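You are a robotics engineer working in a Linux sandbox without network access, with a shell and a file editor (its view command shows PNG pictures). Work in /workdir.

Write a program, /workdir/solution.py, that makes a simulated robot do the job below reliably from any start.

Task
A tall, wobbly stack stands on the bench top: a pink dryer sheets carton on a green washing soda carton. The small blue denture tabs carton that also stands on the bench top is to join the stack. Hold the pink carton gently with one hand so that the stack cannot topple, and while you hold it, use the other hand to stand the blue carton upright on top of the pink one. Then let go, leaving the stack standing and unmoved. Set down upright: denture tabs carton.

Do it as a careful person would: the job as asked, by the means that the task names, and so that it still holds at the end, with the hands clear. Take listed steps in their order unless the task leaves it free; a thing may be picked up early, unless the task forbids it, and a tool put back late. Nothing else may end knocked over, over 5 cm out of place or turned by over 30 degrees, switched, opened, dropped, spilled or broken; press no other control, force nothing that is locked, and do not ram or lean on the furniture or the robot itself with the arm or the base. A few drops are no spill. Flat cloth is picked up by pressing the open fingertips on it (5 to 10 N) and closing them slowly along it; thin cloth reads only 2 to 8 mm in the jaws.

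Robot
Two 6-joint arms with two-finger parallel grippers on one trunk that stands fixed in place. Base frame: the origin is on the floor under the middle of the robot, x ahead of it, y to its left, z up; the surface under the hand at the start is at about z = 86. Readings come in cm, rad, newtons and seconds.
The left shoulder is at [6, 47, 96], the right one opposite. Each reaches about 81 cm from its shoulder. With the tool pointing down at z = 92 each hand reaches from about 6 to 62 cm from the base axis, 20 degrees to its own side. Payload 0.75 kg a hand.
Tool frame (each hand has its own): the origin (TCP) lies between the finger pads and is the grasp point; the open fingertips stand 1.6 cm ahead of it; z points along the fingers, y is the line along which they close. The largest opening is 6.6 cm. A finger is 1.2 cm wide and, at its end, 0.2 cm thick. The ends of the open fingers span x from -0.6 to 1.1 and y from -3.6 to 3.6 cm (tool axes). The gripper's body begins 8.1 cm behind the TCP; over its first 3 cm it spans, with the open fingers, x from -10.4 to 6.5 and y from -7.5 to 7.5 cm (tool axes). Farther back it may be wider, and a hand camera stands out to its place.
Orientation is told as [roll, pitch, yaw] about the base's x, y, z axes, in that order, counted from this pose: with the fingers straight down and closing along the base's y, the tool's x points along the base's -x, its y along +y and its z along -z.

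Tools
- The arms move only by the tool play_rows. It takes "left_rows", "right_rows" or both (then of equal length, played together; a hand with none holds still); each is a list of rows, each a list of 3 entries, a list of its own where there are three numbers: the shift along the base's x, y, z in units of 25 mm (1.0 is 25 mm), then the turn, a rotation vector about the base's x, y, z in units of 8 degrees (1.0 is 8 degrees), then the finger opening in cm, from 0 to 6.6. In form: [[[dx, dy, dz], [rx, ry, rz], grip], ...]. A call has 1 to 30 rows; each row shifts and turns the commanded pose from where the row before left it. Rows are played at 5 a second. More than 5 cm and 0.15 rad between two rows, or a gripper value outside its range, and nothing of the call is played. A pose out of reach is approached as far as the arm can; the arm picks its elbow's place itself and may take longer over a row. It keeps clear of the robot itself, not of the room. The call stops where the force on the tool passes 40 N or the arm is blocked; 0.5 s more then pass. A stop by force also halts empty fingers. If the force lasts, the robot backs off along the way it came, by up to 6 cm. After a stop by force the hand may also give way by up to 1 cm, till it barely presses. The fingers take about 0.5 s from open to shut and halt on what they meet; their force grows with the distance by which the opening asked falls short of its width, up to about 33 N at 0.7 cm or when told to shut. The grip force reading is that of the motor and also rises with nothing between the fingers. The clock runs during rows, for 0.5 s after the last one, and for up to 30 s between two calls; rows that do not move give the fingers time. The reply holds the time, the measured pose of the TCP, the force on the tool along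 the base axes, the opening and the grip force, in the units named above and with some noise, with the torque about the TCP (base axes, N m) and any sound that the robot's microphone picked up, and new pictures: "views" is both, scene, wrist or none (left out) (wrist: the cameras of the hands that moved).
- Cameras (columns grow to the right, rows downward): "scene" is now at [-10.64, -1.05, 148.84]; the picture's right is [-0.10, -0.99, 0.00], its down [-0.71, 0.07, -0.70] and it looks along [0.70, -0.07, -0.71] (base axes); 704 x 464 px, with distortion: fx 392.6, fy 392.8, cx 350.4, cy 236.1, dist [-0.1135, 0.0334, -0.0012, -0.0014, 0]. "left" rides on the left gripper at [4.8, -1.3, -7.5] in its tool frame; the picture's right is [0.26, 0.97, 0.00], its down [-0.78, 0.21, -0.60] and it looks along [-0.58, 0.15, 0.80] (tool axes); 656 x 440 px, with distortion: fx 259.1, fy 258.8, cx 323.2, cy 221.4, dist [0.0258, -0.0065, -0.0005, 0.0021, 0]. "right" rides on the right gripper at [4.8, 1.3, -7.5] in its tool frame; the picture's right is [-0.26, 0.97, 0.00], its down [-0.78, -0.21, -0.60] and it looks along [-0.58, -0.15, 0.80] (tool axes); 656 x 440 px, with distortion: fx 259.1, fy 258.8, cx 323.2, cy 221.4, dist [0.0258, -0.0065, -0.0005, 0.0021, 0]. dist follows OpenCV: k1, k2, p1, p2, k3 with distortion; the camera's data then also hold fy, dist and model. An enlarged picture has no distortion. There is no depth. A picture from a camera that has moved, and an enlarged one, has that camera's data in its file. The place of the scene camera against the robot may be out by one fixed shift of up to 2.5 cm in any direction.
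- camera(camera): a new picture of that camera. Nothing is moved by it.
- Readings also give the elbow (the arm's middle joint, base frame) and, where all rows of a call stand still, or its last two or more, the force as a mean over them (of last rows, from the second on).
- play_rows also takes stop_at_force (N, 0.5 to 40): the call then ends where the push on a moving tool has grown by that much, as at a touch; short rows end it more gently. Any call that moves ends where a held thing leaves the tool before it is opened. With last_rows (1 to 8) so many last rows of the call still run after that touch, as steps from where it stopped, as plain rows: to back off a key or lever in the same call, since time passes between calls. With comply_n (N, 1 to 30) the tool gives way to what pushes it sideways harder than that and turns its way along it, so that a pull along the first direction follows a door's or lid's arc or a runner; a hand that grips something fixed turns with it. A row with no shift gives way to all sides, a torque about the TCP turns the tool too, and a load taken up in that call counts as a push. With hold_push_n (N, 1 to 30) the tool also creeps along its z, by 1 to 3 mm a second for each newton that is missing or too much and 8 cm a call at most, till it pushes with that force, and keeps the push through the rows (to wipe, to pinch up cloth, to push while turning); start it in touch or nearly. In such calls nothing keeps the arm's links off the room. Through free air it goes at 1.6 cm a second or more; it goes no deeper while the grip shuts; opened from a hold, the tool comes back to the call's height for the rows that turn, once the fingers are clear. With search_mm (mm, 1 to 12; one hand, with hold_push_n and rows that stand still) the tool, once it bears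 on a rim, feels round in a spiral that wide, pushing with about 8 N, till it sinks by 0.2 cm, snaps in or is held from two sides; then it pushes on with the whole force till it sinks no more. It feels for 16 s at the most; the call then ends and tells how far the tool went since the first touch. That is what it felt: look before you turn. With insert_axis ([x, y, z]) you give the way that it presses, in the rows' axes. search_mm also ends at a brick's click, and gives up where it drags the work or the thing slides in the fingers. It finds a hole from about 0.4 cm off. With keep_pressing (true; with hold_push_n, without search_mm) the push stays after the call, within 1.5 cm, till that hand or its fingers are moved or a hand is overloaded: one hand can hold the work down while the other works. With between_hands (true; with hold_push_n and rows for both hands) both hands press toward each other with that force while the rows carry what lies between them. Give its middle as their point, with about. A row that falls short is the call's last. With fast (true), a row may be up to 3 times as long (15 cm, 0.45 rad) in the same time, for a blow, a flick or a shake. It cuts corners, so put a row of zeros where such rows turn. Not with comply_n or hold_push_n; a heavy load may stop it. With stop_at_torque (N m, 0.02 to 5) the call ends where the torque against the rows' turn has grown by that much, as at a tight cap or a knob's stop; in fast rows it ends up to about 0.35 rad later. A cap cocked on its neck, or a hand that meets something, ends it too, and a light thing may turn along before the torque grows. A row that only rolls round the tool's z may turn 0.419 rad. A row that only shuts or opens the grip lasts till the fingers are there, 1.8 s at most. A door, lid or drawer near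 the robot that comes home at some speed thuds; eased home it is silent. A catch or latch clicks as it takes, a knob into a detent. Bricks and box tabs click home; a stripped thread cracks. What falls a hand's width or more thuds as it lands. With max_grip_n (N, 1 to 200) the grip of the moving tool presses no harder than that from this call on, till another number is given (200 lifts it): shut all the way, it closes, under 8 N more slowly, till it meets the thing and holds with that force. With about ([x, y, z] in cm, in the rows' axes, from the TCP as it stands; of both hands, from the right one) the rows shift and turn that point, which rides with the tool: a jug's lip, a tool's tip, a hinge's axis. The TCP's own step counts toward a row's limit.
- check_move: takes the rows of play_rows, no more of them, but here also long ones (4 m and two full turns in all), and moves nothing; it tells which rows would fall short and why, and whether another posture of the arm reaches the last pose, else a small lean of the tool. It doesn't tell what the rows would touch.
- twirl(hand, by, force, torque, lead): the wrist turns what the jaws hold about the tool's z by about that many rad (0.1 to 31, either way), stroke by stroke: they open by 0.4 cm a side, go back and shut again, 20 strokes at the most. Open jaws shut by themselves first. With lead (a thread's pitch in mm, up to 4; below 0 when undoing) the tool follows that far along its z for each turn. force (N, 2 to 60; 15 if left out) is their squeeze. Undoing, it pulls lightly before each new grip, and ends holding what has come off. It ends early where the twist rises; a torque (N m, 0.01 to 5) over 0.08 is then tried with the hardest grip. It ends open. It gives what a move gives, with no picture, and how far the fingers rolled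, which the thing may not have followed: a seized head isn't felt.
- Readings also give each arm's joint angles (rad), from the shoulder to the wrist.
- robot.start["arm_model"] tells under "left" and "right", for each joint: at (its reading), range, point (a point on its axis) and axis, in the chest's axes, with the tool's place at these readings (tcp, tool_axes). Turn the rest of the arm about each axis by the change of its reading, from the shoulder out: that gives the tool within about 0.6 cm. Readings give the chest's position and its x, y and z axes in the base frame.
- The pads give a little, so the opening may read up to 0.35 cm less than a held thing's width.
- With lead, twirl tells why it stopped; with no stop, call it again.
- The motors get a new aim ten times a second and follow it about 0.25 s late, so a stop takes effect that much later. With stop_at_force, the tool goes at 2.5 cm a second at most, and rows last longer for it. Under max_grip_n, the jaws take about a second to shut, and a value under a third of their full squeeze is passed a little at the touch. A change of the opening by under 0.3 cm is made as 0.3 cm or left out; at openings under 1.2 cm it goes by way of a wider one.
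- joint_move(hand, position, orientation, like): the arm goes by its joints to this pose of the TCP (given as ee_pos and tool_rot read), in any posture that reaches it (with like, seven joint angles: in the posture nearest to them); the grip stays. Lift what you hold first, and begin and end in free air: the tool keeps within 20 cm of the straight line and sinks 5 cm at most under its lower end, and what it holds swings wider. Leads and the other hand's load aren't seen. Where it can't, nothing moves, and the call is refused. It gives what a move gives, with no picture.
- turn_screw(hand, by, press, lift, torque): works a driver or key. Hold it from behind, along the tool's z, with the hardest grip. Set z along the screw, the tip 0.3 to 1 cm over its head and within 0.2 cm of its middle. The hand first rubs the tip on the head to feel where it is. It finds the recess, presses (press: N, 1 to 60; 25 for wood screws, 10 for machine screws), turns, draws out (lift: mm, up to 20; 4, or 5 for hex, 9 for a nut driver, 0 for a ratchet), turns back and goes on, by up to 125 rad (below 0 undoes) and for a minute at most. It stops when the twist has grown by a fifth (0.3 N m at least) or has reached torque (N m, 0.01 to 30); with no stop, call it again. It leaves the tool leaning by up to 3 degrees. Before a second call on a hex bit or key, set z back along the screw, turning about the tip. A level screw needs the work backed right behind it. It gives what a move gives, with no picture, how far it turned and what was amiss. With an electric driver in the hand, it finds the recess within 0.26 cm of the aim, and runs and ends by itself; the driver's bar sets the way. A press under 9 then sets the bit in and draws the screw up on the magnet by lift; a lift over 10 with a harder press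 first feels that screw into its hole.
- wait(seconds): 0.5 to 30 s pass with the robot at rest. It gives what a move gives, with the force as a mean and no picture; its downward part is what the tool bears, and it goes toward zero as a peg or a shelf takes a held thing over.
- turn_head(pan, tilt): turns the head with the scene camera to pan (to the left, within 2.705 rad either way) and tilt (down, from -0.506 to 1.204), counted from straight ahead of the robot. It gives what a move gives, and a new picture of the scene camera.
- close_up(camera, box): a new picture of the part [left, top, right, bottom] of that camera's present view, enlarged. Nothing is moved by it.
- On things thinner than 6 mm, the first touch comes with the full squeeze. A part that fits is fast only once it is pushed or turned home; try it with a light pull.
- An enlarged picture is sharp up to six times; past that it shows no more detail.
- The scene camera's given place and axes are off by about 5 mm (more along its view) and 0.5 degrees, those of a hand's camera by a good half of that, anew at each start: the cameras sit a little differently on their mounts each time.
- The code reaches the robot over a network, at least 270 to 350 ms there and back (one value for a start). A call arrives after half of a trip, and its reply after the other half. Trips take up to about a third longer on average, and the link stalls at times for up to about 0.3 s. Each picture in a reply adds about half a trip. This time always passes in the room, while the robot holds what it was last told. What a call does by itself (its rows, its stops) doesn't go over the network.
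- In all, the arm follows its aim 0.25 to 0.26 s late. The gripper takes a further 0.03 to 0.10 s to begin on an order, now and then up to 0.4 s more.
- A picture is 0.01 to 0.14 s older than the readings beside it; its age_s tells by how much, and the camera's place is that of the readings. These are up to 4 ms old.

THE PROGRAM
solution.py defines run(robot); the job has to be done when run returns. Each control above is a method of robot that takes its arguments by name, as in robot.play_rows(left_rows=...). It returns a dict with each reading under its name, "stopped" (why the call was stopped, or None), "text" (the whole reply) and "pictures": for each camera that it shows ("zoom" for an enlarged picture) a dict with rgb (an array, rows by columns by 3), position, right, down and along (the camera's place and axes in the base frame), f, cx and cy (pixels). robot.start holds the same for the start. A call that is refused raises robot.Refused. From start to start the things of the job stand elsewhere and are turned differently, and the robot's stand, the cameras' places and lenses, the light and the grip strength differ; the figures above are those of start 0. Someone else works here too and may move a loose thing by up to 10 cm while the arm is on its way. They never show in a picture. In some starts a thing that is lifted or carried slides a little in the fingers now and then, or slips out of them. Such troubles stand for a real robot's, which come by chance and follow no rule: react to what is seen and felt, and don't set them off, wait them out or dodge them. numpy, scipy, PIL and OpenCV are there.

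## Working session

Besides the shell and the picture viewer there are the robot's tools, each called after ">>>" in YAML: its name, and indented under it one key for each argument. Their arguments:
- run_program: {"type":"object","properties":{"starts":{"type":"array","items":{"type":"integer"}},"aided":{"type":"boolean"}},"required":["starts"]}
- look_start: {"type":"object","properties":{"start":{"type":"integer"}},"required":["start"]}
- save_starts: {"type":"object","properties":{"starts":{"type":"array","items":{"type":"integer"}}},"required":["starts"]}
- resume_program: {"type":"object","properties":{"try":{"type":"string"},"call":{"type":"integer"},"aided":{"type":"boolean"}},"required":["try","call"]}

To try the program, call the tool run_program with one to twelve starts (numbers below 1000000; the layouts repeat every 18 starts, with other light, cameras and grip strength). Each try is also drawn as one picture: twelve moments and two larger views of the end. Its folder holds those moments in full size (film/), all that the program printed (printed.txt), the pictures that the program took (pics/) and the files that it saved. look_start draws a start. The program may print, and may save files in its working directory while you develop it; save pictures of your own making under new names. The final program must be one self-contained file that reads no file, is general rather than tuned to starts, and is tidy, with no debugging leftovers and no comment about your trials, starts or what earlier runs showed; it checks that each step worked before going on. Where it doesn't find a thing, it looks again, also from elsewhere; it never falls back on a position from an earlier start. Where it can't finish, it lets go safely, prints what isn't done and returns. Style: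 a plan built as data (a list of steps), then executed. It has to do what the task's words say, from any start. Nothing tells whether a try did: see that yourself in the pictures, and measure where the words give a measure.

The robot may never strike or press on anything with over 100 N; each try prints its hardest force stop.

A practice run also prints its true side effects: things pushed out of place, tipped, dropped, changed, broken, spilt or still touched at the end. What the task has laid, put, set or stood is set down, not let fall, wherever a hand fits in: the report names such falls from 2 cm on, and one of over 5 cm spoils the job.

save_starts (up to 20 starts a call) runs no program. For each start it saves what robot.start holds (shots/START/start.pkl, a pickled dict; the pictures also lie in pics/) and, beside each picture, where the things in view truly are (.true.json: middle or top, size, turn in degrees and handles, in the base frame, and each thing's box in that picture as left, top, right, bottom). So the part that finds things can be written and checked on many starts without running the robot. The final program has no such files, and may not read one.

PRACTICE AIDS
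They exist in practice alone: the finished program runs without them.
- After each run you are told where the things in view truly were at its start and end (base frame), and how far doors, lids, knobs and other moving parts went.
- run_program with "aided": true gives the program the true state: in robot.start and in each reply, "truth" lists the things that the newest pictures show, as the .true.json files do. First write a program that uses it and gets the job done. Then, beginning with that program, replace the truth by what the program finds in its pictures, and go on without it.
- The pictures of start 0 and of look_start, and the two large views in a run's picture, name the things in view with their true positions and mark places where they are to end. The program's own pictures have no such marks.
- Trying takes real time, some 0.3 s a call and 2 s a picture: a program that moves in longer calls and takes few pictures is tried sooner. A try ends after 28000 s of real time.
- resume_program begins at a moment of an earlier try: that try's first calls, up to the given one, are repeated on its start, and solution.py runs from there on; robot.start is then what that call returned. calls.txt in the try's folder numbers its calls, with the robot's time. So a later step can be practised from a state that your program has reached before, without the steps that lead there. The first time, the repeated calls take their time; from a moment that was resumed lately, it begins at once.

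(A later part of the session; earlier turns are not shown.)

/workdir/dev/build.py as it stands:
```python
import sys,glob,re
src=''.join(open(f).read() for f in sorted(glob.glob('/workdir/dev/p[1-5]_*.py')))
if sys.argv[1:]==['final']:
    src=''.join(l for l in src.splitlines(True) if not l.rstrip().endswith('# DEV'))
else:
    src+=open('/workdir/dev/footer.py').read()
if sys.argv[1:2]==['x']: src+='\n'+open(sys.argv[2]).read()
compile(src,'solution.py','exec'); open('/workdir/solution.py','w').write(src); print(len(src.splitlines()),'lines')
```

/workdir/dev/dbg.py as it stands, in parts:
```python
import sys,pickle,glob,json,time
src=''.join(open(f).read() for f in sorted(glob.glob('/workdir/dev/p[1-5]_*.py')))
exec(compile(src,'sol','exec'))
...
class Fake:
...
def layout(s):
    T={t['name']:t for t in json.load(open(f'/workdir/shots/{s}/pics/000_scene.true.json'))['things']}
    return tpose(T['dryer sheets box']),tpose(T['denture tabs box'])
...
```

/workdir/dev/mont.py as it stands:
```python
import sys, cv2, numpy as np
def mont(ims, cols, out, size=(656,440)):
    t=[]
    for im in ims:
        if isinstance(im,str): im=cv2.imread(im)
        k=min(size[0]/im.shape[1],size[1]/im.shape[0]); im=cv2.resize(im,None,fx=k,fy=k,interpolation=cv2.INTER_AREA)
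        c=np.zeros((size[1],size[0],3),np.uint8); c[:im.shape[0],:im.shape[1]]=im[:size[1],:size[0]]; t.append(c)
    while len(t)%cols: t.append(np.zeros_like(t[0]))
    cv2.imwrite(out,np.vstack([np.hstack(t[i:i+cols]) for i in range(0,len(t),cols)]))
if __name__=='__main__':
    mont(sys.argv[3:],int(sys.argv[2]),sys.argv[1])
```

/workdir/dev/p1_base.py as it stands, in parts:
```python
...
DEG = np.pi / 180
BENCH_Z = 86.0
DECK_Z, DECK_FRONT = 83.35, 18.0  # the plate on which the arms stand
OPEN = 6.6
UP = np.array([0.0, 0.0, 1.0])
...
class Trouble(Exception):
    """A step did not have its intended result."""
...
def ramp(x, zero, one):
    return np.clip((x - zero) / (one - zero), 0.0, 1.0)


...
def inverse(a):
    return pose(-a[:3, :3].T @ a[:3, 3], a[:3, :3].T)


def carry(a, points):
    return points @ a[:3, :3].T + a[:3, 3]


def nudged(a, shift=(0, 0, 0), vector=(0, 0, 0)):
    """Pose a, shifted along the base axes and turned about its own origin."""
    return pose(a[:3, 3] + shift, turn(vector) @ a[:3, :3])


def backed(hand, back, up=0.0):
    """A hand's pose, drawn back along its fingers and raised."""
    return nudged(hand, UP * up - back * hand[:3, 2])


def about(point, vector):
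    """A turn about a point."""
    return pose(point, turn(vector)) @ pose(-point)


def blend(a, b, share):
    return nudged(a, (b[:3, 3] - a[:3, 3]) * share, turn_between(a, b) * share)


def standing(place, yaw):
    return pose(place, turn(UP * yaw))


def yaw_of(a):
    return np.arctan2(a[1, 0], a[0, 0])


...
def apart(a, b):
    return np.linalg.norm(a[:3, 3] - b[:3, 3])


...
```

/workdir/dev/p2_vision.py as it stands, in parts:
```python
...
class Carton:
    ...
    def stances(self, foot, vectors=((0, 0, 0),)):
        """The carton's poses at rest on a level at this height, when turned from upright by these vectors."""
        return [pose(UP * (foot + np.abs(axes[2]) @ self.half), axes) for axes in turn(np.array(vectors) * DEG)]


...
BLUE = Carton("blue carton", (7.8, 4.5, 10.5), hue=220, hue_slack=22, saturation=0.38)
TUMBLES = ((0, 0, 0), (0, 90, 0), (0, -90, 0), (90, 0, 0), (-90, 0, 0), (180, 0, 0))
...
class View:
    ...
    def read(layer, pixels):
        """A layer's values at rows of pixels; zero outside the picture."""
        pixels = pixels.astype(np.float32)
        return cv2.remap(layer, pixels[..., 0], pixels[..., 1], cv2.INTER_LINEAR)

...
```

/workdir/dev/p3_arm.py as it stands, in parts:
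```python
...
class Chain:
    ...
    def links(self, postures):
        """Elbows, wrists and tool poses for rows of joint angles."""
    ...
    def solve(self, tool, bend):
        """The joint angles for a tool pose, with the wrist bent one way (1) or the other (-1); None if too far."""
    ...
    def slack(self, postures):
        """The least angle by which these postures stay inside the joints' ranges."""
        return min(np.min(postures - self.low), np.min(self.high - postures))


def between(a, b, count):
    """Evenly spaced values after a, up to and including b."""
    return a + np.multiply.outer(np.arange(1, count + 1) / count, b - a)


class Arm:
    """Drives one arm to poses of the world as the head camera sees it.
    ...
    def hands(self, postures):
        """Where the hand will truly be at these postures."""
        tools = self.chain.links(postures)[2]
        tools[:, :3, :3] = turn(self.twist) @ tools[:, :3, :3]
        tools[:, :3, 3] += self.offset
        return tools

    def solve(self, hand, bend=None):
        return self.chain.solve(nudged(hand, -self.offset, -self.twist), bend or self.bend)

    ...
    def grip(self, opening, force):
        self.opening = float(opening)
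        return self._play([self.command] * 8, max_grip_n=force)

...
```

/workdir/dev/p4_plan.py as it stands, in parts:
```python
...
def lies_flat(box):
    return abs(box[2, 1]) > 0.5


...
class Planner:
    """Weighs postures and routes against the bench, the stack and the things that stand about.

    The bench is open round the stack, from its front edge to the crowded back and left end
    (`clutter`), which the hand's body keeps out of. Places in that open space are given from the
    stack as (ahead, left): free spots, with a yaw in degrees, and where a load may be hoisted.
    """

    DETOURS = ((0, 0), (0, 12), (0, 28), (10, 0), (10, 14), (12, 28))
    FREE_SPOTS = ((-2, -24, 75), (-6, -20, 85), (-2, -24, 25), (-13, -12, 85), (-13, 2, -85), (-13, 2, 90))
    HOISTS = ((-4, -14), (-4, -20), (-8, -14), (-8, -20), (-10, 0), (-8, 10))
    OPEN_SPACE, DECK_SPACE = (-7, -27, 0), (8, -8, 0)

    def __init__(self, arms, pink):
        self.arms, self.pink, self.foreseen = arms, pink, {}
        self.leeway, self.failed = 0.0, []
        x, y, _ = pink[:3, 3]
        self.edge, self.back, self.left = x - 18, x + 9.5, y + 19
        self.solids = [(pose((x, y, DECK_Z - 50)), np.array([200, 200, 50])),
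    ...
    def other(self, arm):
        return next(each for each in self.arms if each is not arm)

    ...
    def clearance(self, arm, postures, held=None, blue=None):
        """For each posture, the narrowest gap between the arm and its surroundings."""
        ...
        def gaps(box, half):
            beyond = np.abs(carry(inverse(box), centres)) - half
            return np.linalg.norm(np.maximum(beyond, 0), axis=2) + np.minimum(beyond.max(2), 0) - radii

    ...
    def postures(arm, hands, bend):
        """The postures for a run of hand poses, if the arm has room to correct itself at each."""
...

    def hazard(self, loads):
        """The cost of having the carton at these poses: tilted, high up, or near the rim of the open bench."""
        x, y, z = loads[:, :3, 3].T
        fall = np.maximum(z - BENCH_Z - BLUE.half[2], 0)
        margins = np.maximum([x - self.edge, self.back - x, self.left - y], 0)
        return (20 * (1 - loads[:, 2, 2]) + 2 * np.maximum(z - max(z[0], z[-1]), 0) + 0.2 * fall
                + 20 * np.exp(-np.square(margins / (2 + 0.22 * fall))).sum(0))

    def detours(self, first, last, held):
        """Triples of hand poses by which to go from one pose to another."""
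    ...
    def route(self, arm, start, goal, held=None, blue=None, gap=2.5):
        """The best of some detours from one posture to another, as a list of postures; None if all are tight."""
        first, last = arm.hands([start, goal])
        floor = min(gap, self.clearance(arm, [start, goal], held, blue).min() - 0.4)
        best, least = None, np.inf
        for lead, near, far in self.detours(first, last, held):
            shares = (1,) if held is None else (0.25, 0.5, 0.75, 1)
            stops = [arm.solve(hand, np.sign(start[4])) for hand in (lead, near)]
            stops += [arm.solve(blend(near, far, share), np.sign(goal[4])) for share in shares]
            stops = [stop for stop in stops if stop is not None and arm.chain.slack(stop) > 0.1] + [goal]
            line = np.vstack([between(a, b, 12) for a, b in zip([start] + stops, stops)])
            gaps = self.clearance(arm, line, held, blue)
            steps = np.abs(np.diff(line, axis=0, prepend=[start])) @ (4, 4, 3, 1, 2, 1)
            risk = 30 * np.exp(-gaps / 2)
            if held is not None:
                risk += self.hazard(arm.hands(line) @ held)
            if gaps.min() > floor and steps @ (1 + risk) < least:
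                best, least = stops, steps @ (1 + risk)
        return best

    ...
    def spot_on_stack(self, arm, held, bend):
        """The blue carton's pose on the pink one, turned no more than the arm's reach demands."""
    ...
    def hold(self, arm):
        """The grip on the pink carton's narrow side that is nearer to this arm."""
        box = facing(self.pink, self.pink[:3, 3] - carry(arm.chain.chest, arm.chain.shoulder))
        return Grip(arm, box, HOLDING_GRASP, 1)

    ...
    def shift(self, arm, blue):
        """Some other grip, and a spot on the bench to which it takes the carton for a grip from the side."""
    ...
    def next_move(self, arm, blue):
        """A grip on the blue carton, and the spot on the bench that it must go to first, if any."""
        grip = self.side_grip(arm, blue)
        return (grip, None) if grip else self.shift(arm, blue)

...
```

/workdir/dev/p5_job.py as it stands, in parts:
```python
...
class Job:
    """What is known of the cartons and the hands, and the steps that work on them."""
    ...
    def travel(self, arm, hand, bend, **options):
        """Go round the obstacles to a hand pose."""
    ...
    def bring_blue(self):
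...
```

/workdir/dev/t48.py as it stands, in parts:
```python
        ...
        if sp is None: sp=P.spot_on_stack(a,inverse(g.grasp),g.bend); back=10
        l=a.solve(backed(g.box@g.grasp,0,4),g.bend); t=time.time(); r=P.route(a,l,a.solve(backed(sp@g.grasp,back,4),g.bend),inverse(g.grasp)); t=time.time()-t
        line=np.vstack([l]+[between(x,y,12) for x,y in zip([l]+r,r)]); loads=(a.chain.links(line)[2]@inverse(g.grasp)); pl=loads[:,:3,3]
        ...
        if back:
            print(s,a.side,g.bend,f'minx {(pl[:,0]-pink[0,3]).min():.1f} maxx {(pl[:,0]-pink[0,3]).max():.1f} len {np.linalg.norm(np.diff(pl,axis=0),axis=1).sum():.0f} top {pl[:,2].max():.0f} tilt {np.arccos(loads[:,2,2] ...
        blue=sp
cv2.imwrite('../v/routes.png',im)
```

View /workdir/v/routes.png

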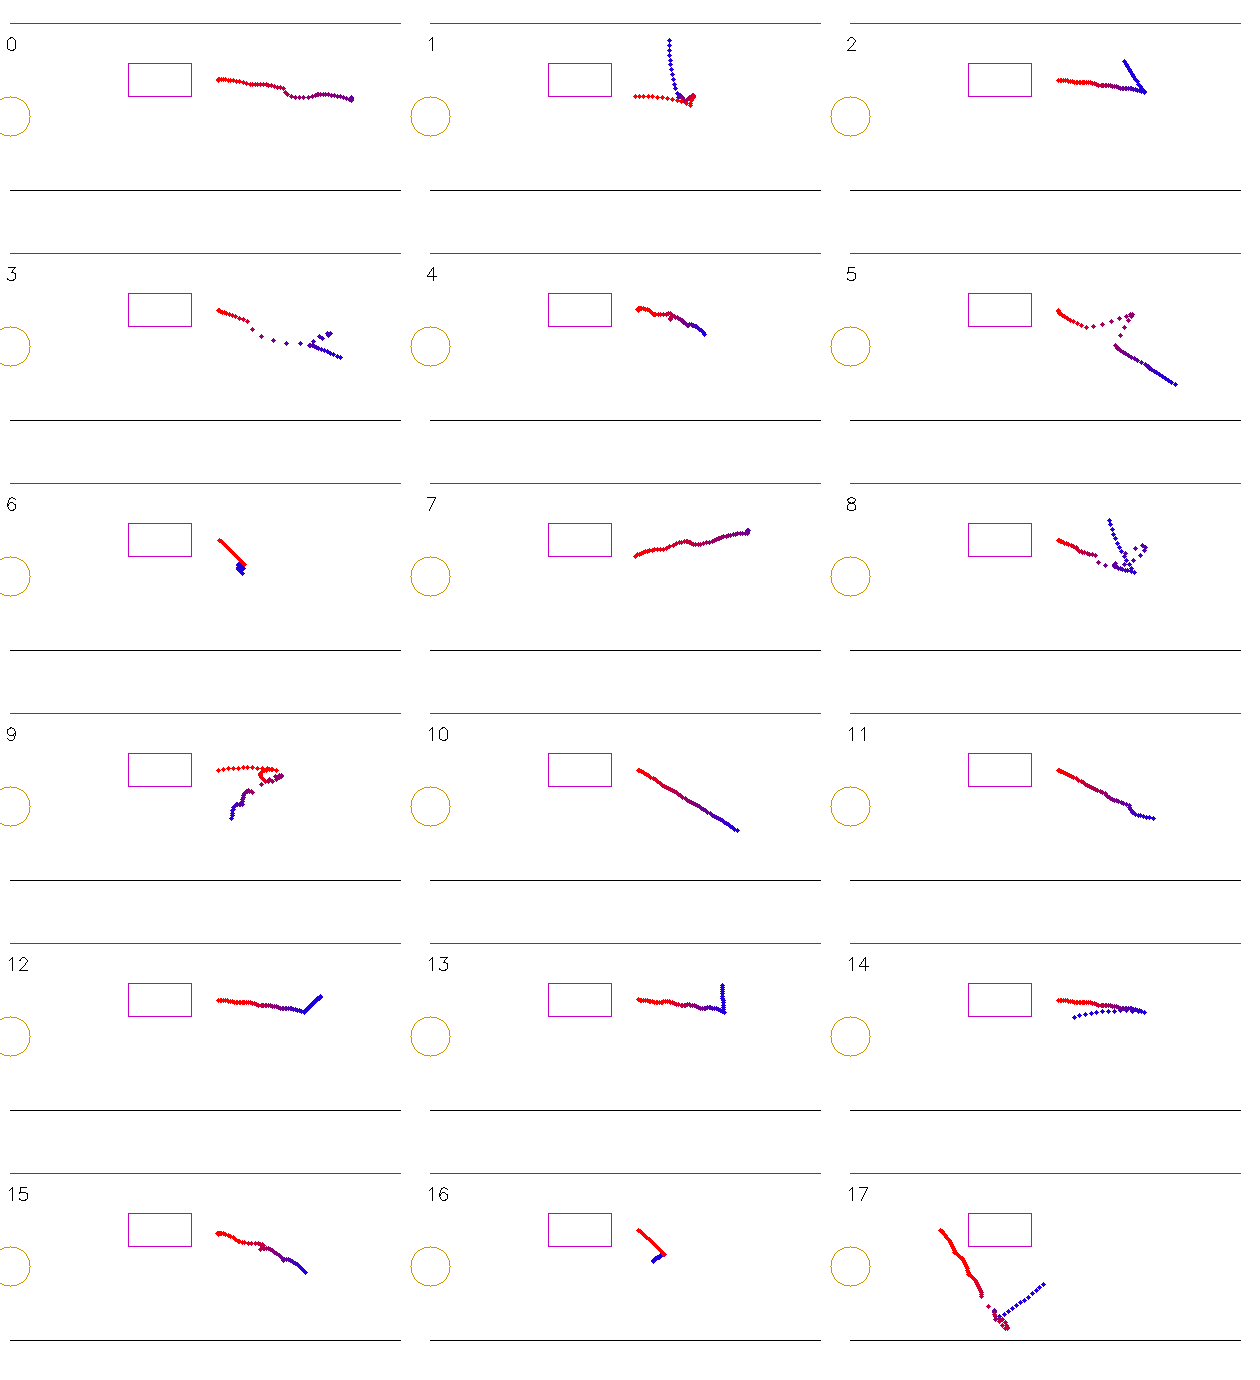

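```bash
cd /workdir/dev; cat > t51.py <<'E'
from dbg import *
R=Fake(0); arms=[Arm(R,'right'),Arm(R,'left')]
s=int(sys.argv[1]); pink,blue=layout(s); P=Planner(arms,pink)
for a in sorted(arms,key=lambda arm: apart(arm.chain.links(arm.home)[2][0], blue)):
    m=P.next_move(a,blue)
    if m: break
g,sp=m; held=inverse(g.grasp); sp=P.spot_on_stack(a,held,g.bend); h=P.hold(P.other(a)); P.foreseen={h.arm:h.arm.solve(h.box@h.grasp,1)}
start=a.solve(backed(g.box@g.grasp,0,4),g.bend); goal=a.solve(backed(sp@g.grasp,10,4),g.bend); print(start,goal)
first,last=a.hands([start,goal]); rows=[]
for k,(lead,near,far) in enumerate(P.detours(first,last,held)):
    stops=[a.solve(x,np.sign(start[4])) for x in (lead,near)]+[a.solve(blend(near,far,sh),np.sign(goal[4])) for sh in (.25,.5,.75,1)]
    ok=''.join('-' if st is None else 'x' if a.chain.slack(st)<=0.1 else 'o' for st in stops)
    stops=[st for st in stops if st is not None and a.chain.slack(st)>0.1]+[goal]
    line=np.vstack([between(x,y,12) for x,y in zip([start]+stops,stops)]); gaps=P.clearance(a,line,held); steps=np.abs(np.diff(line,axis=0,prepend=[start]))@(4,4,3,1,2,1); L=a.hands(line)@held
    rows.append((steps@(1+30*np.exp(-gaps/2)+P.hazard(L)),f'{k} {ok} len {steps.sum():.0f} gap {gaps.min():.1f} coll {steps@(30*np.exp(-gaps/2)):.0f} haz {steps@P.hazard(L):.0f} tilt {np.arccos(L[:,2,2].min())/DEG:.0f} q5 {np.abs(line[:,4]).min():.2f} minx {L[:,0,3].min()-pink[0,3]:.0f} near {(near@held)[:3,3]-pink[:3,3]}'))
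for c,t in sorted(rows)[:int(sys.argv[2])]: print(round(c),t)
E
python3 t51.py 17 22
```

```text
[ 1.17  0.3   2.08  0.37 -0.67 -0.25] [ 0.32  0.06  1.27 -1.82 -1.31  1.88]
404 19 ooooo- len 20 gap 1.0 coll 142 haz 242 tilt 7 q5 0.31 minx -15 near [-14.89   0.77 -11.51]
414 50 oooooo len 16 gap -0.4 coll 276 haz 122 tilt 2 q5 0.67 minx -10 near [-10.     0.   -13.25]
419 49 oooooo len 20 gap 0.0 coll 206 haz 193 tilt 5 q5 0.40 minx -10 near [-10.     0.   -13.25]
448 53 oooooo len 16 gap -2.9 coll 313 haz 118 tilt 3 q5 0.68 minx -9 near [ -8.    10.   -13.25]
464 22 ooooo- len 22 gap 2.3 coll 85 haz 358 tilt 8 q5 0.31 minx -15 near [-14.89   0.77 -11.51]
482 21 oooooo len 23 gap 2.2 coll 93 haz 366 tilt 6 q5 0.42 minx -15 near [-14.89   0.77 -11.51]
502 18 oooooo len 19 gap -1.7 coll 312 haz 171 tilt 4 q5 0.42 minx -15 near [-14.89   0.77 -11.51]
521 52 oooooo len 20 gap -2.8 coll 306 haz 195 tilt 2 q5 0.67 minx -9 near [ -8.    10.   -13.25]
535 24 oooooo len 24 gap 0.6 coll 169 haz 341 tilt 10 q5 0.14 minx -15 near [-14.89   0.77   2.49]
557 25 ooooo- len 25 gap 3.2 coll 74 haz 458 tilt 12 q5 0.17 minx -16 near [-14.89   0.77   2.49]
561 51 oooooo len 26 gap -0.2 coll 238 haz 297 tilt 11 q5 0.18 minx -9 near [ -8.    10.   -13.25]
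606 26 oooo-- len 27 gap 3.2 coll 51 haz 528 tilt 17 q5 0.27 minx -18 near [-14.89   0.77   2.49]
658 29 oooo-- len 26 gap 3.2 coll 46 haz 585 tilt 20 q5 0.34 minx -17 near [-14.89   0.77   2.49]
658 27 oooooo len 28 gap 2.4 coll 95 haz 536 tilt 12 q5 0.20 minx -15 near [-14.89   0.77   2.49]
681 28 ooooo- len 27 gap 3.2 coll 61 haz 592 tilt 15 q5 0.24 minx -16 near [-14.89   0.77   2.49]
769 20 ooooo- len 27 gap 1.8 coll 70 haz 672 tilt 9 q5 0.19 minx -16 near [-14.89   0.77 -11.51]
961 23 ooooo- len 29 gap 3.4 coll 48 haz 885 tilt 8 q5 0.23 minx -16 near [-14.89   0.77 -11.51]
977 30 oooooo len 33 gap 2.0 coll 71 haz 873 tilt 45 q5 0.39 minx -21 near [-16.05   2.36  16.83]
1050 3 oooooo len 19 gap -3.2 coll 758 haz 273 tilt 5 q5 0.45 minx -9 near [ -9.1   -7.2  -13.25]
1115 8 oooo-- len 19 gap -4.0 coll 849 haz 246 tilt 9 q5 0.19 minx -12 near [-9.1  -7.2  -1.25]
1118 4 ooooo- len 17 gap -3.7 coll 902 haz 200 tilt 7 q5 0.34 minx -9 near [ -9.1   -7.2  -13.25]
1133 11 oooo-- len 19 gap -4.0 coll 840 haz 274 tilt 10 q5 0.24 minx -11 near [-9.1  -7.2  -1.25]
```

```bash
cd /workdir/dev; python3 - <<'E'
def sub(f,a,b):
    s=open(f).read(); assert s.count(a)==1,(f,a,s.count(a)); open(f,'w').write(s.replace(a,b))
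sub('p4_plan.py','''    def hazard(self, loads):
        """The cost of having the carton at these poses: tilted, high up, or near the rim of the open bench."""
        x, y, z = loads[:, :3, 3].T
        fall = np.maximum(z - BENCH_Z - BLUE.half[2], 0)
        margins = np.maximum([x - self.edge, self.back - x, self.left - y], 0)
        return (20 * (1 - loads[:, 2, 2]) + 2 * np.maximum(z - max(z[0], z[-1]), 0) + 0.2 * fall
                + 20 * np.exp(-np.square(margins / (2 + 0.22 * fall))).sum(0))
''','''    def hazard(self, loads):
        """The cost of having the carton at these poses: tilted, high up, or near the rim of the open bench."""
        x, y, z = loads[:, :3, 3].T
        fall = np.maximum(z - BENCH_Z - BLUE.half[2], 0)
        margins = np.maximum([x - self.edge, self.back - x, self.left - y], 0)
        return (80 * ramp(loads[:, 2, 2], 1, 0.75) / 4 + 2 * np.maximum(z - max(z[0], z[-1]), 0) + 0.06 * fall
                + 10 * np.exp(-np.square(margins / (2 + 0.22 * fall))).sum(0))
''')
sub('p4_plan.py','80 * ramp(loads[:, 2, 2], 1, 0.75) / 4','20 * ramp(loads[:, 2, 2], 1, 0.75)')
sub('p4_plan.py','''                risk += self.hazard(arm.hands(line) @ held)
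''','''                risk += self.hazard(arm.hands(line) @ held) + 15 * ramp(np.abs(line[:, 4]), 0.35, Arm.STRAIGHT)
''')
sub('p4_plan.py','HOISTS = ((-4, -14), (-4, -20), (-8, -14), (-8, -20), (-10, 0), (-8, 10))','HOISTS = ((-4, -17), (-4, -23), (-9, -14), (-9, -20), (-12, 0), (-12, 6))')
s=open('t48.py').read()
s=s.replace("l=a.solve(backed(g.box@g.grasp,0,4),g.bend); t=","hd=P.hold(P.other(a)); P.foreseen={hd.arm:hd.arm.solve(hd.box@hd.grasp,1)} if back else {}; l=a.solve(backed(g.box@g.grasp,0,4),g.bend); t=")
s=s.replace("gap {P.clearance(a,line[12:],inverse(g.grasp)).min():.1f} t","gap {P.clearance(a,line[(pl[:,2]>101)&(pl[:,2]<124)],inverse(g.grasp)).min():.1f} {P.clearance(a,line,inverse(g.grasp)).min():.1f} q5 {np.abs(line[:,4]).min():.2f} joint {np.abs(np.diff(line,axis=0)).max(1).sum():.1f} t")
open('t48.py','w').write(s)
E
python3 t48.py; mkdir -p /tmp/o6; sed "s#/workdir/dev/p#/workdir/dev/old6/p#" dbg.py > /tmp/o6/dbg.py; cp mont.py /tmp/o6/; sed "s#../v/routes.png#/workdir/v/routes_old.png#" t48.py > /tmp/o6/t48.py; python3 /tmp/o6/t48.py
```

```text
0 right 1 minx -3.4 maxx 0.0 len 54 top 128 tilt 5 gap 10.2 3.6 q5 0.49 joint 4.0 t 0.21
1 right 1 minx -4.3 maxx 6.6 len 51 top 128 tilt 6 gap 7.0 3.0 q5 0.51 joint 3.4 t 0.20
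2 right 1 minx -2.0 maxx -0.0 len 39 top 128 tilt 1 gap 7.2 3.6 q5 0.96 joint 1.7 t 0.21
3 right 1 minx -8.0 maxx -0.0 len 54 top 128 tilt 6 gap 10.1 3.6 q5 0.43 joint 4.1 t 0.21
4 right 1 minx -4.1 maxx 0.2 len 41 top 129 tilt 13 gap 4.9 3.5 q5 0.57 joint 3.6 t 0.19
5 right 1 minx -12.4 maxx -0.0 len 46 top 129 tilt 12 gap 8.6 3.6 q5 0.21 joint 3.7 t 0.21
6 right -1 minx -5.6 maxx -0.0 len 47 top 127 tilt 3 gap 7.3 3.5 q5 0.76 joint 3.1 t 0.21
7 right 1 minx -2.7 maxx 1.5 len 43 top 128 tilt 6 gap 9.8 3.5 q5 0.38 joint 3.4 t 0.20
8 right 1 minx -7.2 maxx 3.3 len 58 top 128 tilt 3 gap 11.1 3.6 q5 0.50 joint 4.2 t 0.21
9 right 1 minx -8.0 maxx -0.0 len 50 top 132 tilt 11 gap 4.1 3.6 q5 0.42 joint 3.5 t 0.20
10 right 1 minx -10.1 maxx -0.0 len 41 top 129 tilt 0 gap 6.9 3.5 q5 0.91 joint 1.9 t 0.21
11 right -1 minx -8.0 maxx -0.0 len 41 top 129 tilt 3 gap 6.5 3.5 q5 0.50 joint 2.5 t 0.21
12 right 1 minx -2.0 maxx -0.0 len 39 top 128 tilt 1 gap 7.2 3.6 q5 0.96 joint 1.7 t 0.21
13 right 1 minx -2.0 maxx 0.0 len 39 top 128 tilt 0 gap 7.1 3.6 q5 1.10 joint 1.6 t 0.21
14 right 1 minx -2.0 maxx -0.0 len 39 top 128 tilt 1 gap 7.2 3.6 q5 0.96 joint 1.7 t 0.22
15 right 1 minx -7.1 maxx -0.6 len 42 top 129 tilt 14 gap 5.9 3.6 q5 0.59 joint 3.6 t 0.20
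16 right 1 minx -5.2 maxx -0.0 len 46 top 128 tilt 0 gap 7.2 3.1 q5 0.78 joint 2.1 t 0.21
17 left -1 minx -18.0 maxx -0.0 len 69 top 133 tilt 17 gap 3.2 2.8 q5 0.27 joint 5.9 t 0.21
0 right 1 minx -3.4 maxx 0.0 len 54 top 128 tilt 5 gap 10.2 3.6 q5 0.49 joint 4.0 t 0.13
1 right 1 minx -2.7 maxx 6.6 len 43 top 128 tilt 5 gap 4.1 3.0 q5 0.37 joint 3.2 t 0.13
2 right 1 minx -2.0 maxx 0.3 len 45 top 128 tilt 1 gap 7.4 3.6 q5 1.04 joint 1.7 t 0.13
3 right 1 minx -8.0 maxx -0.0 len 54 top 128 tilt 6 gap 10.1 3.6 q5 0.43 joint 4.1 t 0.13
4 right 1 minx -4.1 maxx 0.4 len 55 top 130 tilt 22 gap 6.5 3.5 q5 0.49 joint 4.9 t 0.12
5 right 1 minx -12.4 maxx -0.0 len 56 top 128 tilt 6 gap 10.0 3.6 q5 0.45 joint 4.2 t 0.13
6 right -1 minx -12.3 maxx 0.4 len 56 top 129 tilt 4 gap 9.9 3.5 q5 0.43 joint 3.4 t 0.13
7 right 1 minx -2.7 maxx 3.5 len 49 top 128 tilt 3 gap 10.4 3.5 q5 0.42 joint 3.4 t 0.13
8 right 1 minx -0.0 maxx 6.8 len 41 top 128 tilt 4 gap 8.3 3.6 q5 0.39 joint 4.0 t 0.13
9 right 1 minx -19.2 maxx -0.0 len 61 top 128 tilt 10 gap 4.0 3.6 q5 0.55 joint 3.8 t 0.12
10 right 1 minx -10.1 maxx -0.0 len 42 top 128 tilt 1 gap 9.5 3.5 q5 0.91 joint 2.0 t 0.13
11 right -1 minx -8.3 maxx -0.0 len 42 top 128 tilt 4 gap 8.5 3.5 q5 0.46 joint 2.6 t 0.13
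12 right 1 minx -2.0 maxx 0.3 len 45 top 128 tilt 1 gap 7.4 3.6 q5 1.04 joint 1.7 t 0.14
13 right 1 minx -2.0 maxx 0.3 len 45 top 128 tilt 1 gap 7.2 3.6 q5 1.14 joint 1.6 t 0.14
14 right 1 minx -2.0 maxx 0.3 len 45 top 128 tilt 1 gap 7.4 3.6 q5 1.04 joint 1.7 t 0.13
15 right 1 minx -7.1 maxx -0.6 len 42 top 129 tilt 14 gap 5.9 3.6 q5 0.59 joint 3.6 t 0.13
16 right 1 minx -8.4 maxx -0.0 len 57 top 128 tilt 3 gap 11.0 3.1 q5 0.78 joint 2.4 t 0.13
17 left -1 minx -18.0 maxx -0.0 len 69 top 133 tilt 17 gap 3.2 2.8 q5 0.27 joint 5.9 t 0.14
```

View /workdir/v/routes.png

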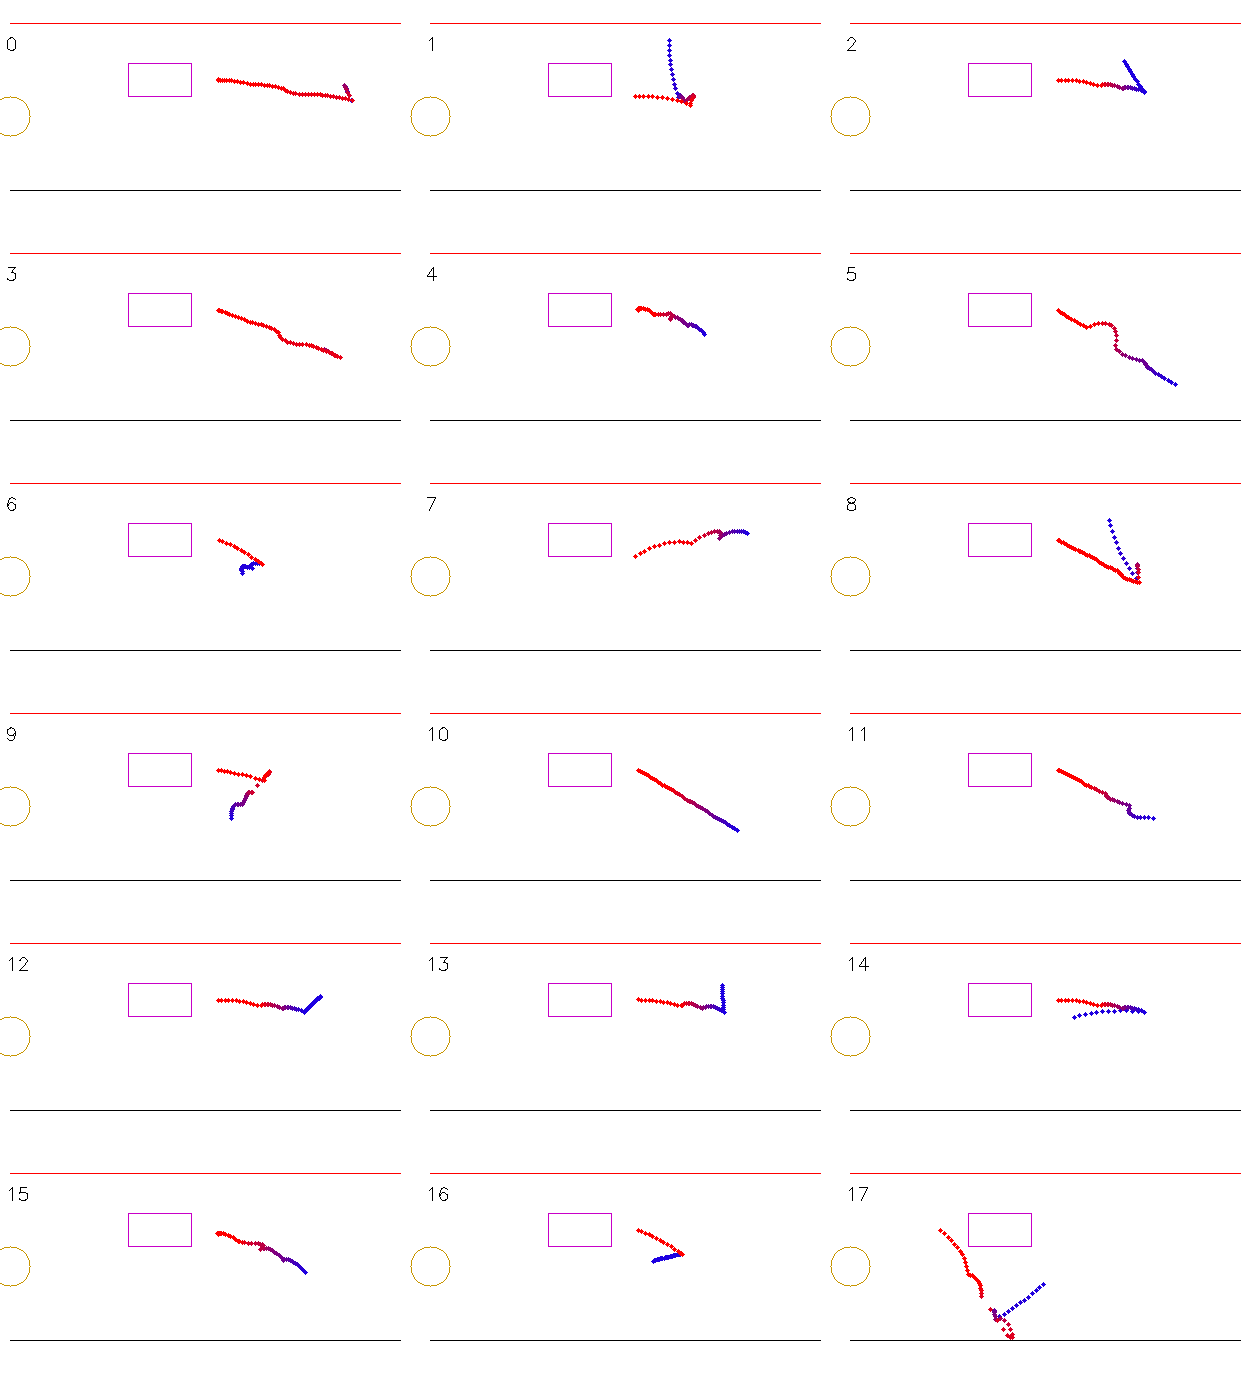

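```bash
cd /workdir/dev; cat >> t51.py <<'E'
for k,(lead,near,far) in enumerate(P.detours(first,last,held)):
    if k<48: continue
    stops=[a.solve(x,np.sign(start[4])) for x in (lead,near)]+[a.solve(blend(near,far,sh),np.sign(goal[4])) for sh in (.25,.5,.75,1)]
    stops=[st for st in stops if st is not None and a.chain.slack(st)>0.1]+[goal]
    line=np.vstack([between(x,y,3) for x,y in zip([start]+stops,stops)]); print(k,P.clearance(a,line,held).round(1))
for lee in (0,0.7):
  P.foreseen={}; P.leeway=lee
  for a in arms:
    x=P.shift(a,blue); print(lee,a.side,x and (x[0].grasp[:3,2],x[0].bend,x[1][:3,3],yaw_of(x[1])/DEG))
E
python3 t51.py 17 8
```

```text
[ 1.17  0.3   2.08  0.37 -0.67 -0.25] [ 0.32  0.06  1.27 -1.82 -1.31  1.88]
223 50 oooooo len 16 gap 0.6 coll 140 haz 67 tilt 2 q5 0.67 minx -12 near [-12.     0.   -13.25]
225 52 oooooo len 22 gap 0.6 coll 92 haz 110 tilt 4 q5 0.48 minx -12 near [-12.     6.   -13.25]
231 53 oooooo len 18 gap 0.2 coll 141 haz 73 tilt 3 q5 0.68 minx -12 near [-12.     6.   -13.25]
239 49 oooooo len 21 gap 1.8 coll 113 haz 105 tilt 6 q5 0.34 minx -12 near [-12.     0.   -13.25]
270 19 ooooo- len 20 gap 1.0 coll 142 haz 108 tilt 7 q5 0.31 minx -15 near [-14.89   0.77 -11.51]
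279 22 ooooo- len 22 gap 2.3 coll 85 haz 173 tilt 8 q5 0.31 minx -15 near [-14.89   0.77 -11.51]
284 21 oooooo len 23 gap 2.2 coll 93 haz 168 tilt 6 q5 0.42 minx -15 near [-14.89   0.77 -11.51]
323 25 ooooo- len 25 gap 3.2 coll 74 haz 223 tilt 12 q5 0.17 minx -16 near [-14.89   0.77   2.49]
48 [ 3.3  3.6  3.5  3.6  3.6  3.6  5.3  3.4  2.2  1.   1.1  1.5  0.9  1.7  3.2  4.7  6.6  8.1 18.5 20.5  5.8]
49 [2.9 3.1 3.3 3.2 3.4 3.6 3.9 3.9 2.5 2.  1.9 1.8 1.9 2.2 3.3 4.9 6.9 8.3 5.  3.8 5.8]
50 [2.3 2.  2.2 1.7 0.9 0.6 1.6 1.6 1.7 1.6 1.6 1.7 1.8 2.4 3.6 5.1 7.  8.7 6.7 5.3 5.8]
51 [ 3.2  3.5  3.5  3.6  2.9  1.7  3.6  5.3  5.2  4.4  4.5  4.8  4.3  4.4  5.6  5.6  6.8  8.8 20.6 22.4  5.8]
52 [2.7 2.9 3.6 3.5 2.4 0.6 2.2 3.4 5.4 5.  5.  5.1 5.1 5.8 6.1 6.6 7.7 9.1 6.3 5.  5.8]
53 [2.  1.7 2.3 1.5 0.4 0.2 1.3 2.8 4.5 4.3 4.3 4.5 4.3 5.  6.6 6.9 8.  9.6 7.1 5.7 5.8]
0 right None
0 left (array([ 0.5 ,  0.  , -0.87]), 1, array([28.  ,  7.  , 91.25]), np.float64(-85.0))
0.7 right (array([ 0.87,  0.  , -0.5 ]), 1, array([ 39.  , -19.  ,  91.25]), np.float64(75.0))
0.7 left (array([ 0.5 ,  0.  , -0.87]), 1, array([28.  ,  7.  , 91.25]), np.float64(-85.0))
```

```bash
cd /workdir/dev; sed -i 's/(-9, -20), (-12, 0), (-12, 6))/(-9, -20), (-13, 3))/' p4_plan.py; python3 t51.py 17 6 | cut -c1-150; python3 t48.py | tail -1
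```

```text
[ 1.17  0.3   2.08  0.37 -0.67 -0.25] [ 0.32  0.06  1.27 -1.82 -1.31  1.88]
206 50 oooooo len 17 gap 0.4 coll 108 haz 81 tilt 2 q5 0.67 minx -13 near [-13.     3.   -13.25]
213 49 oooooo len 22 gap 2.9 coll 67 haz 123 tilt 5 q5 0.38 minx -13 near [-13.     3.   -13.25]
270 19 ooooo- len 20 gap 1.0 coll 142 haz 108 tilt 7 q5 0.31 minx -15 near [-14.89   0.77 -11.51]
279 22 ooooo- len 22 gap 2.3 coll 85 haz 173 tilt 8 q5 0.31 minx -15 near [-14.89   0.77 -11.51]
284 21 oooooo len 23 gap 2.2 coll 93 haz 168 tilt 6 q5 0.42 minx -15 near [-14.89   0.77 -11.51]
323 25 ooooo- len 25 gap 3.2 coll 74 haz 223 tilt 12 q5 0.17 minx -16 near [-14.89   0.77   2.49]
48 [ 3.4  3.6  3.5  3.6  3.6  3.6  5.6  5.3  4.4  3.5  3.6  3.9  3.5  4.1  5.6  6.5  7.6  9.5 19.6 21.3  5.8]
49 [3.  3.3 3.6 3.7 3.7 3.  4.7 5.7 4.7 4.2 4.3 4.2 4.2 4.7 5.8 7.2 8.7 9.9 6.  4.3 5.8]
50 [ 2.3  2.2  2.7  2.1  1.2  0.4  2.9  3.6  3.7  3.5  3.5  3.7  3.7  4.7  6.1  7.3  8.9 10.3  7.3  5.6  5.8]
0 right None
0 left (array([ 0.5 ,  0.  , -0.87]), 1, array([28.  ,  7.  , 91.25]), np.float64(-85.0))
0.7 right (array([ 0.87,  0.  , -0.5 ]), 1, array([ 39.  , -19.  ,  91.25]), np.float64(75.0))
0.7 left (array([ 0.5 ,  0.  , -0.87]), 1, array([28.  ,  7.  , 91.25]), np.float64(-85.0))
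17 left -1 minx -13.4 maxx -0.0 len 59 top 127 tilt 5 gap 4.1 2.8 q5 0.38 joint 3.8 t 0.19
```

```bash
cd /workdir/dev; cat > t52.py <<'E'
from dbg import *
from collections import Counter
from multiprocessing import Pool
R=Fake(0); arms=[Arm(R,'right'),Arm(R,'left')]
def first(P,name,blue):
    for a,P.leeway in sorted(itertools.product(arms,(0,0.7)),key=lambda o:(o[1],apart(o[0].chain.links(o[0].home)[2][0],blue))):
        r=getattr(P,name)(a,blue)
        if r is not None: return r
def one(k):
    rng=np.random.default_rng(k); pink,_=layout(k%18); kind=k%6
    blue=b=standing((rng.uniform(7,17.5),rng.uniform(-28,12),0),rng.uniform(0,7))@BLUE.stances(DECK_Z,TUMBLES)[kind]
    P=Planner(arms,pink); o=''; t=time.time()
    for n in range(4):
        if not lies_flat(b): break
        r=first(P,'roll_or_drag',b)
        if r is None: return kind,o+'NOROLL',blue,time.time()-t
        if abs(r.hands[0][2,2]-r.hands[-1][2,2])>0.01:
            o+='r'; edge=b[:3,3]+r.way*BLUE.half[0]-UP*BLUE.half[1]; b=about(edge,np.cross(UP,r.way)*90*DEG)@b
        else: o+='d'; b=r.hands[-1]@inverse(r.hands[0])@b
    for n in range(4):
        m=first(P,'next_move',b)
        if m is None: o+='NOSHIFT'; break
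        if m[1] is None: o+='S'; break
        b=m[1]; o+='s'
    return kind,o,blue,time.time()-t
with Pool(4) as p: res=p.map(one,range(120))
print(sorted(Counter((r[0],r[1]) for r in res).items()),max(r[3] for r in res))
for r in res:
    if 'NO' in r[1]: print(r[0],r[1],r[2][:2,3],r[2][:2,2])
E
time python3 t52.py
```

```text
[((0, 'S'), 14), ((0, 'sS'), 6), ((1, 'S'), 19), ((1, 'sS'), 1), ((2, 'S'), 18), ((2, 'sS'), 2), ((3, 'drS'), 5), ((3, 'rS'), 13), ((3, 'rsS'), 2), ((4, 'drS'), 7), ((4, 'rS'), 13), ((5, 'sS'), 20)] 9.50731348991394
real	0m49.088s
user	1m31.641s
sys	0m3.419s
```

```bash
cd /workdir/dev; cat > x8.py <<'E'
_dropped = []
def _bring(job):
    if _dropped:
        return Job.bring_blue(job)
    _dropped.append(1)
    rng = np.random.default_rng(int(job.robot.start["pictures"]["scene"]["rgb"].sum()))
    arm = job.grip.arm
    for _ in range(300):
        box = standing((rng.uniform(9, 13), rng.uniform(-16, 4), DECK_Z + 5.25 + 6), rng.uniform(0, 7))
        box = nudged(box, vector=box[:3, 0] * rng.choice([-1, 1]) * 28 * DEG)
        hand = box @ inverse(arm.load)
        q = job.planner.postures(arm, [hand, backed(hand, 10, 3)], job.grip.bend)
        if q is not None and job.planner.route(arm, arm.posture, q[0], arm.load) is not None and abs(carry(box, BLUE.rims[0])[:, 0].max()) < 18 and abs(box[0, 0]) > 0.6:
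            break
    job.travel(arm, hand, job.grip.bend)
    arm.grip(OPEN, 10)
    raise Trouble(f"dropped from {arm.hand[:3, 3].round()}")
PLAN = [s._replace(action=_bring) if s.action is Job.bring_blue else s for s in PLAN]
E
python3 build.py x x8.py
```

```text
1524 lines
```

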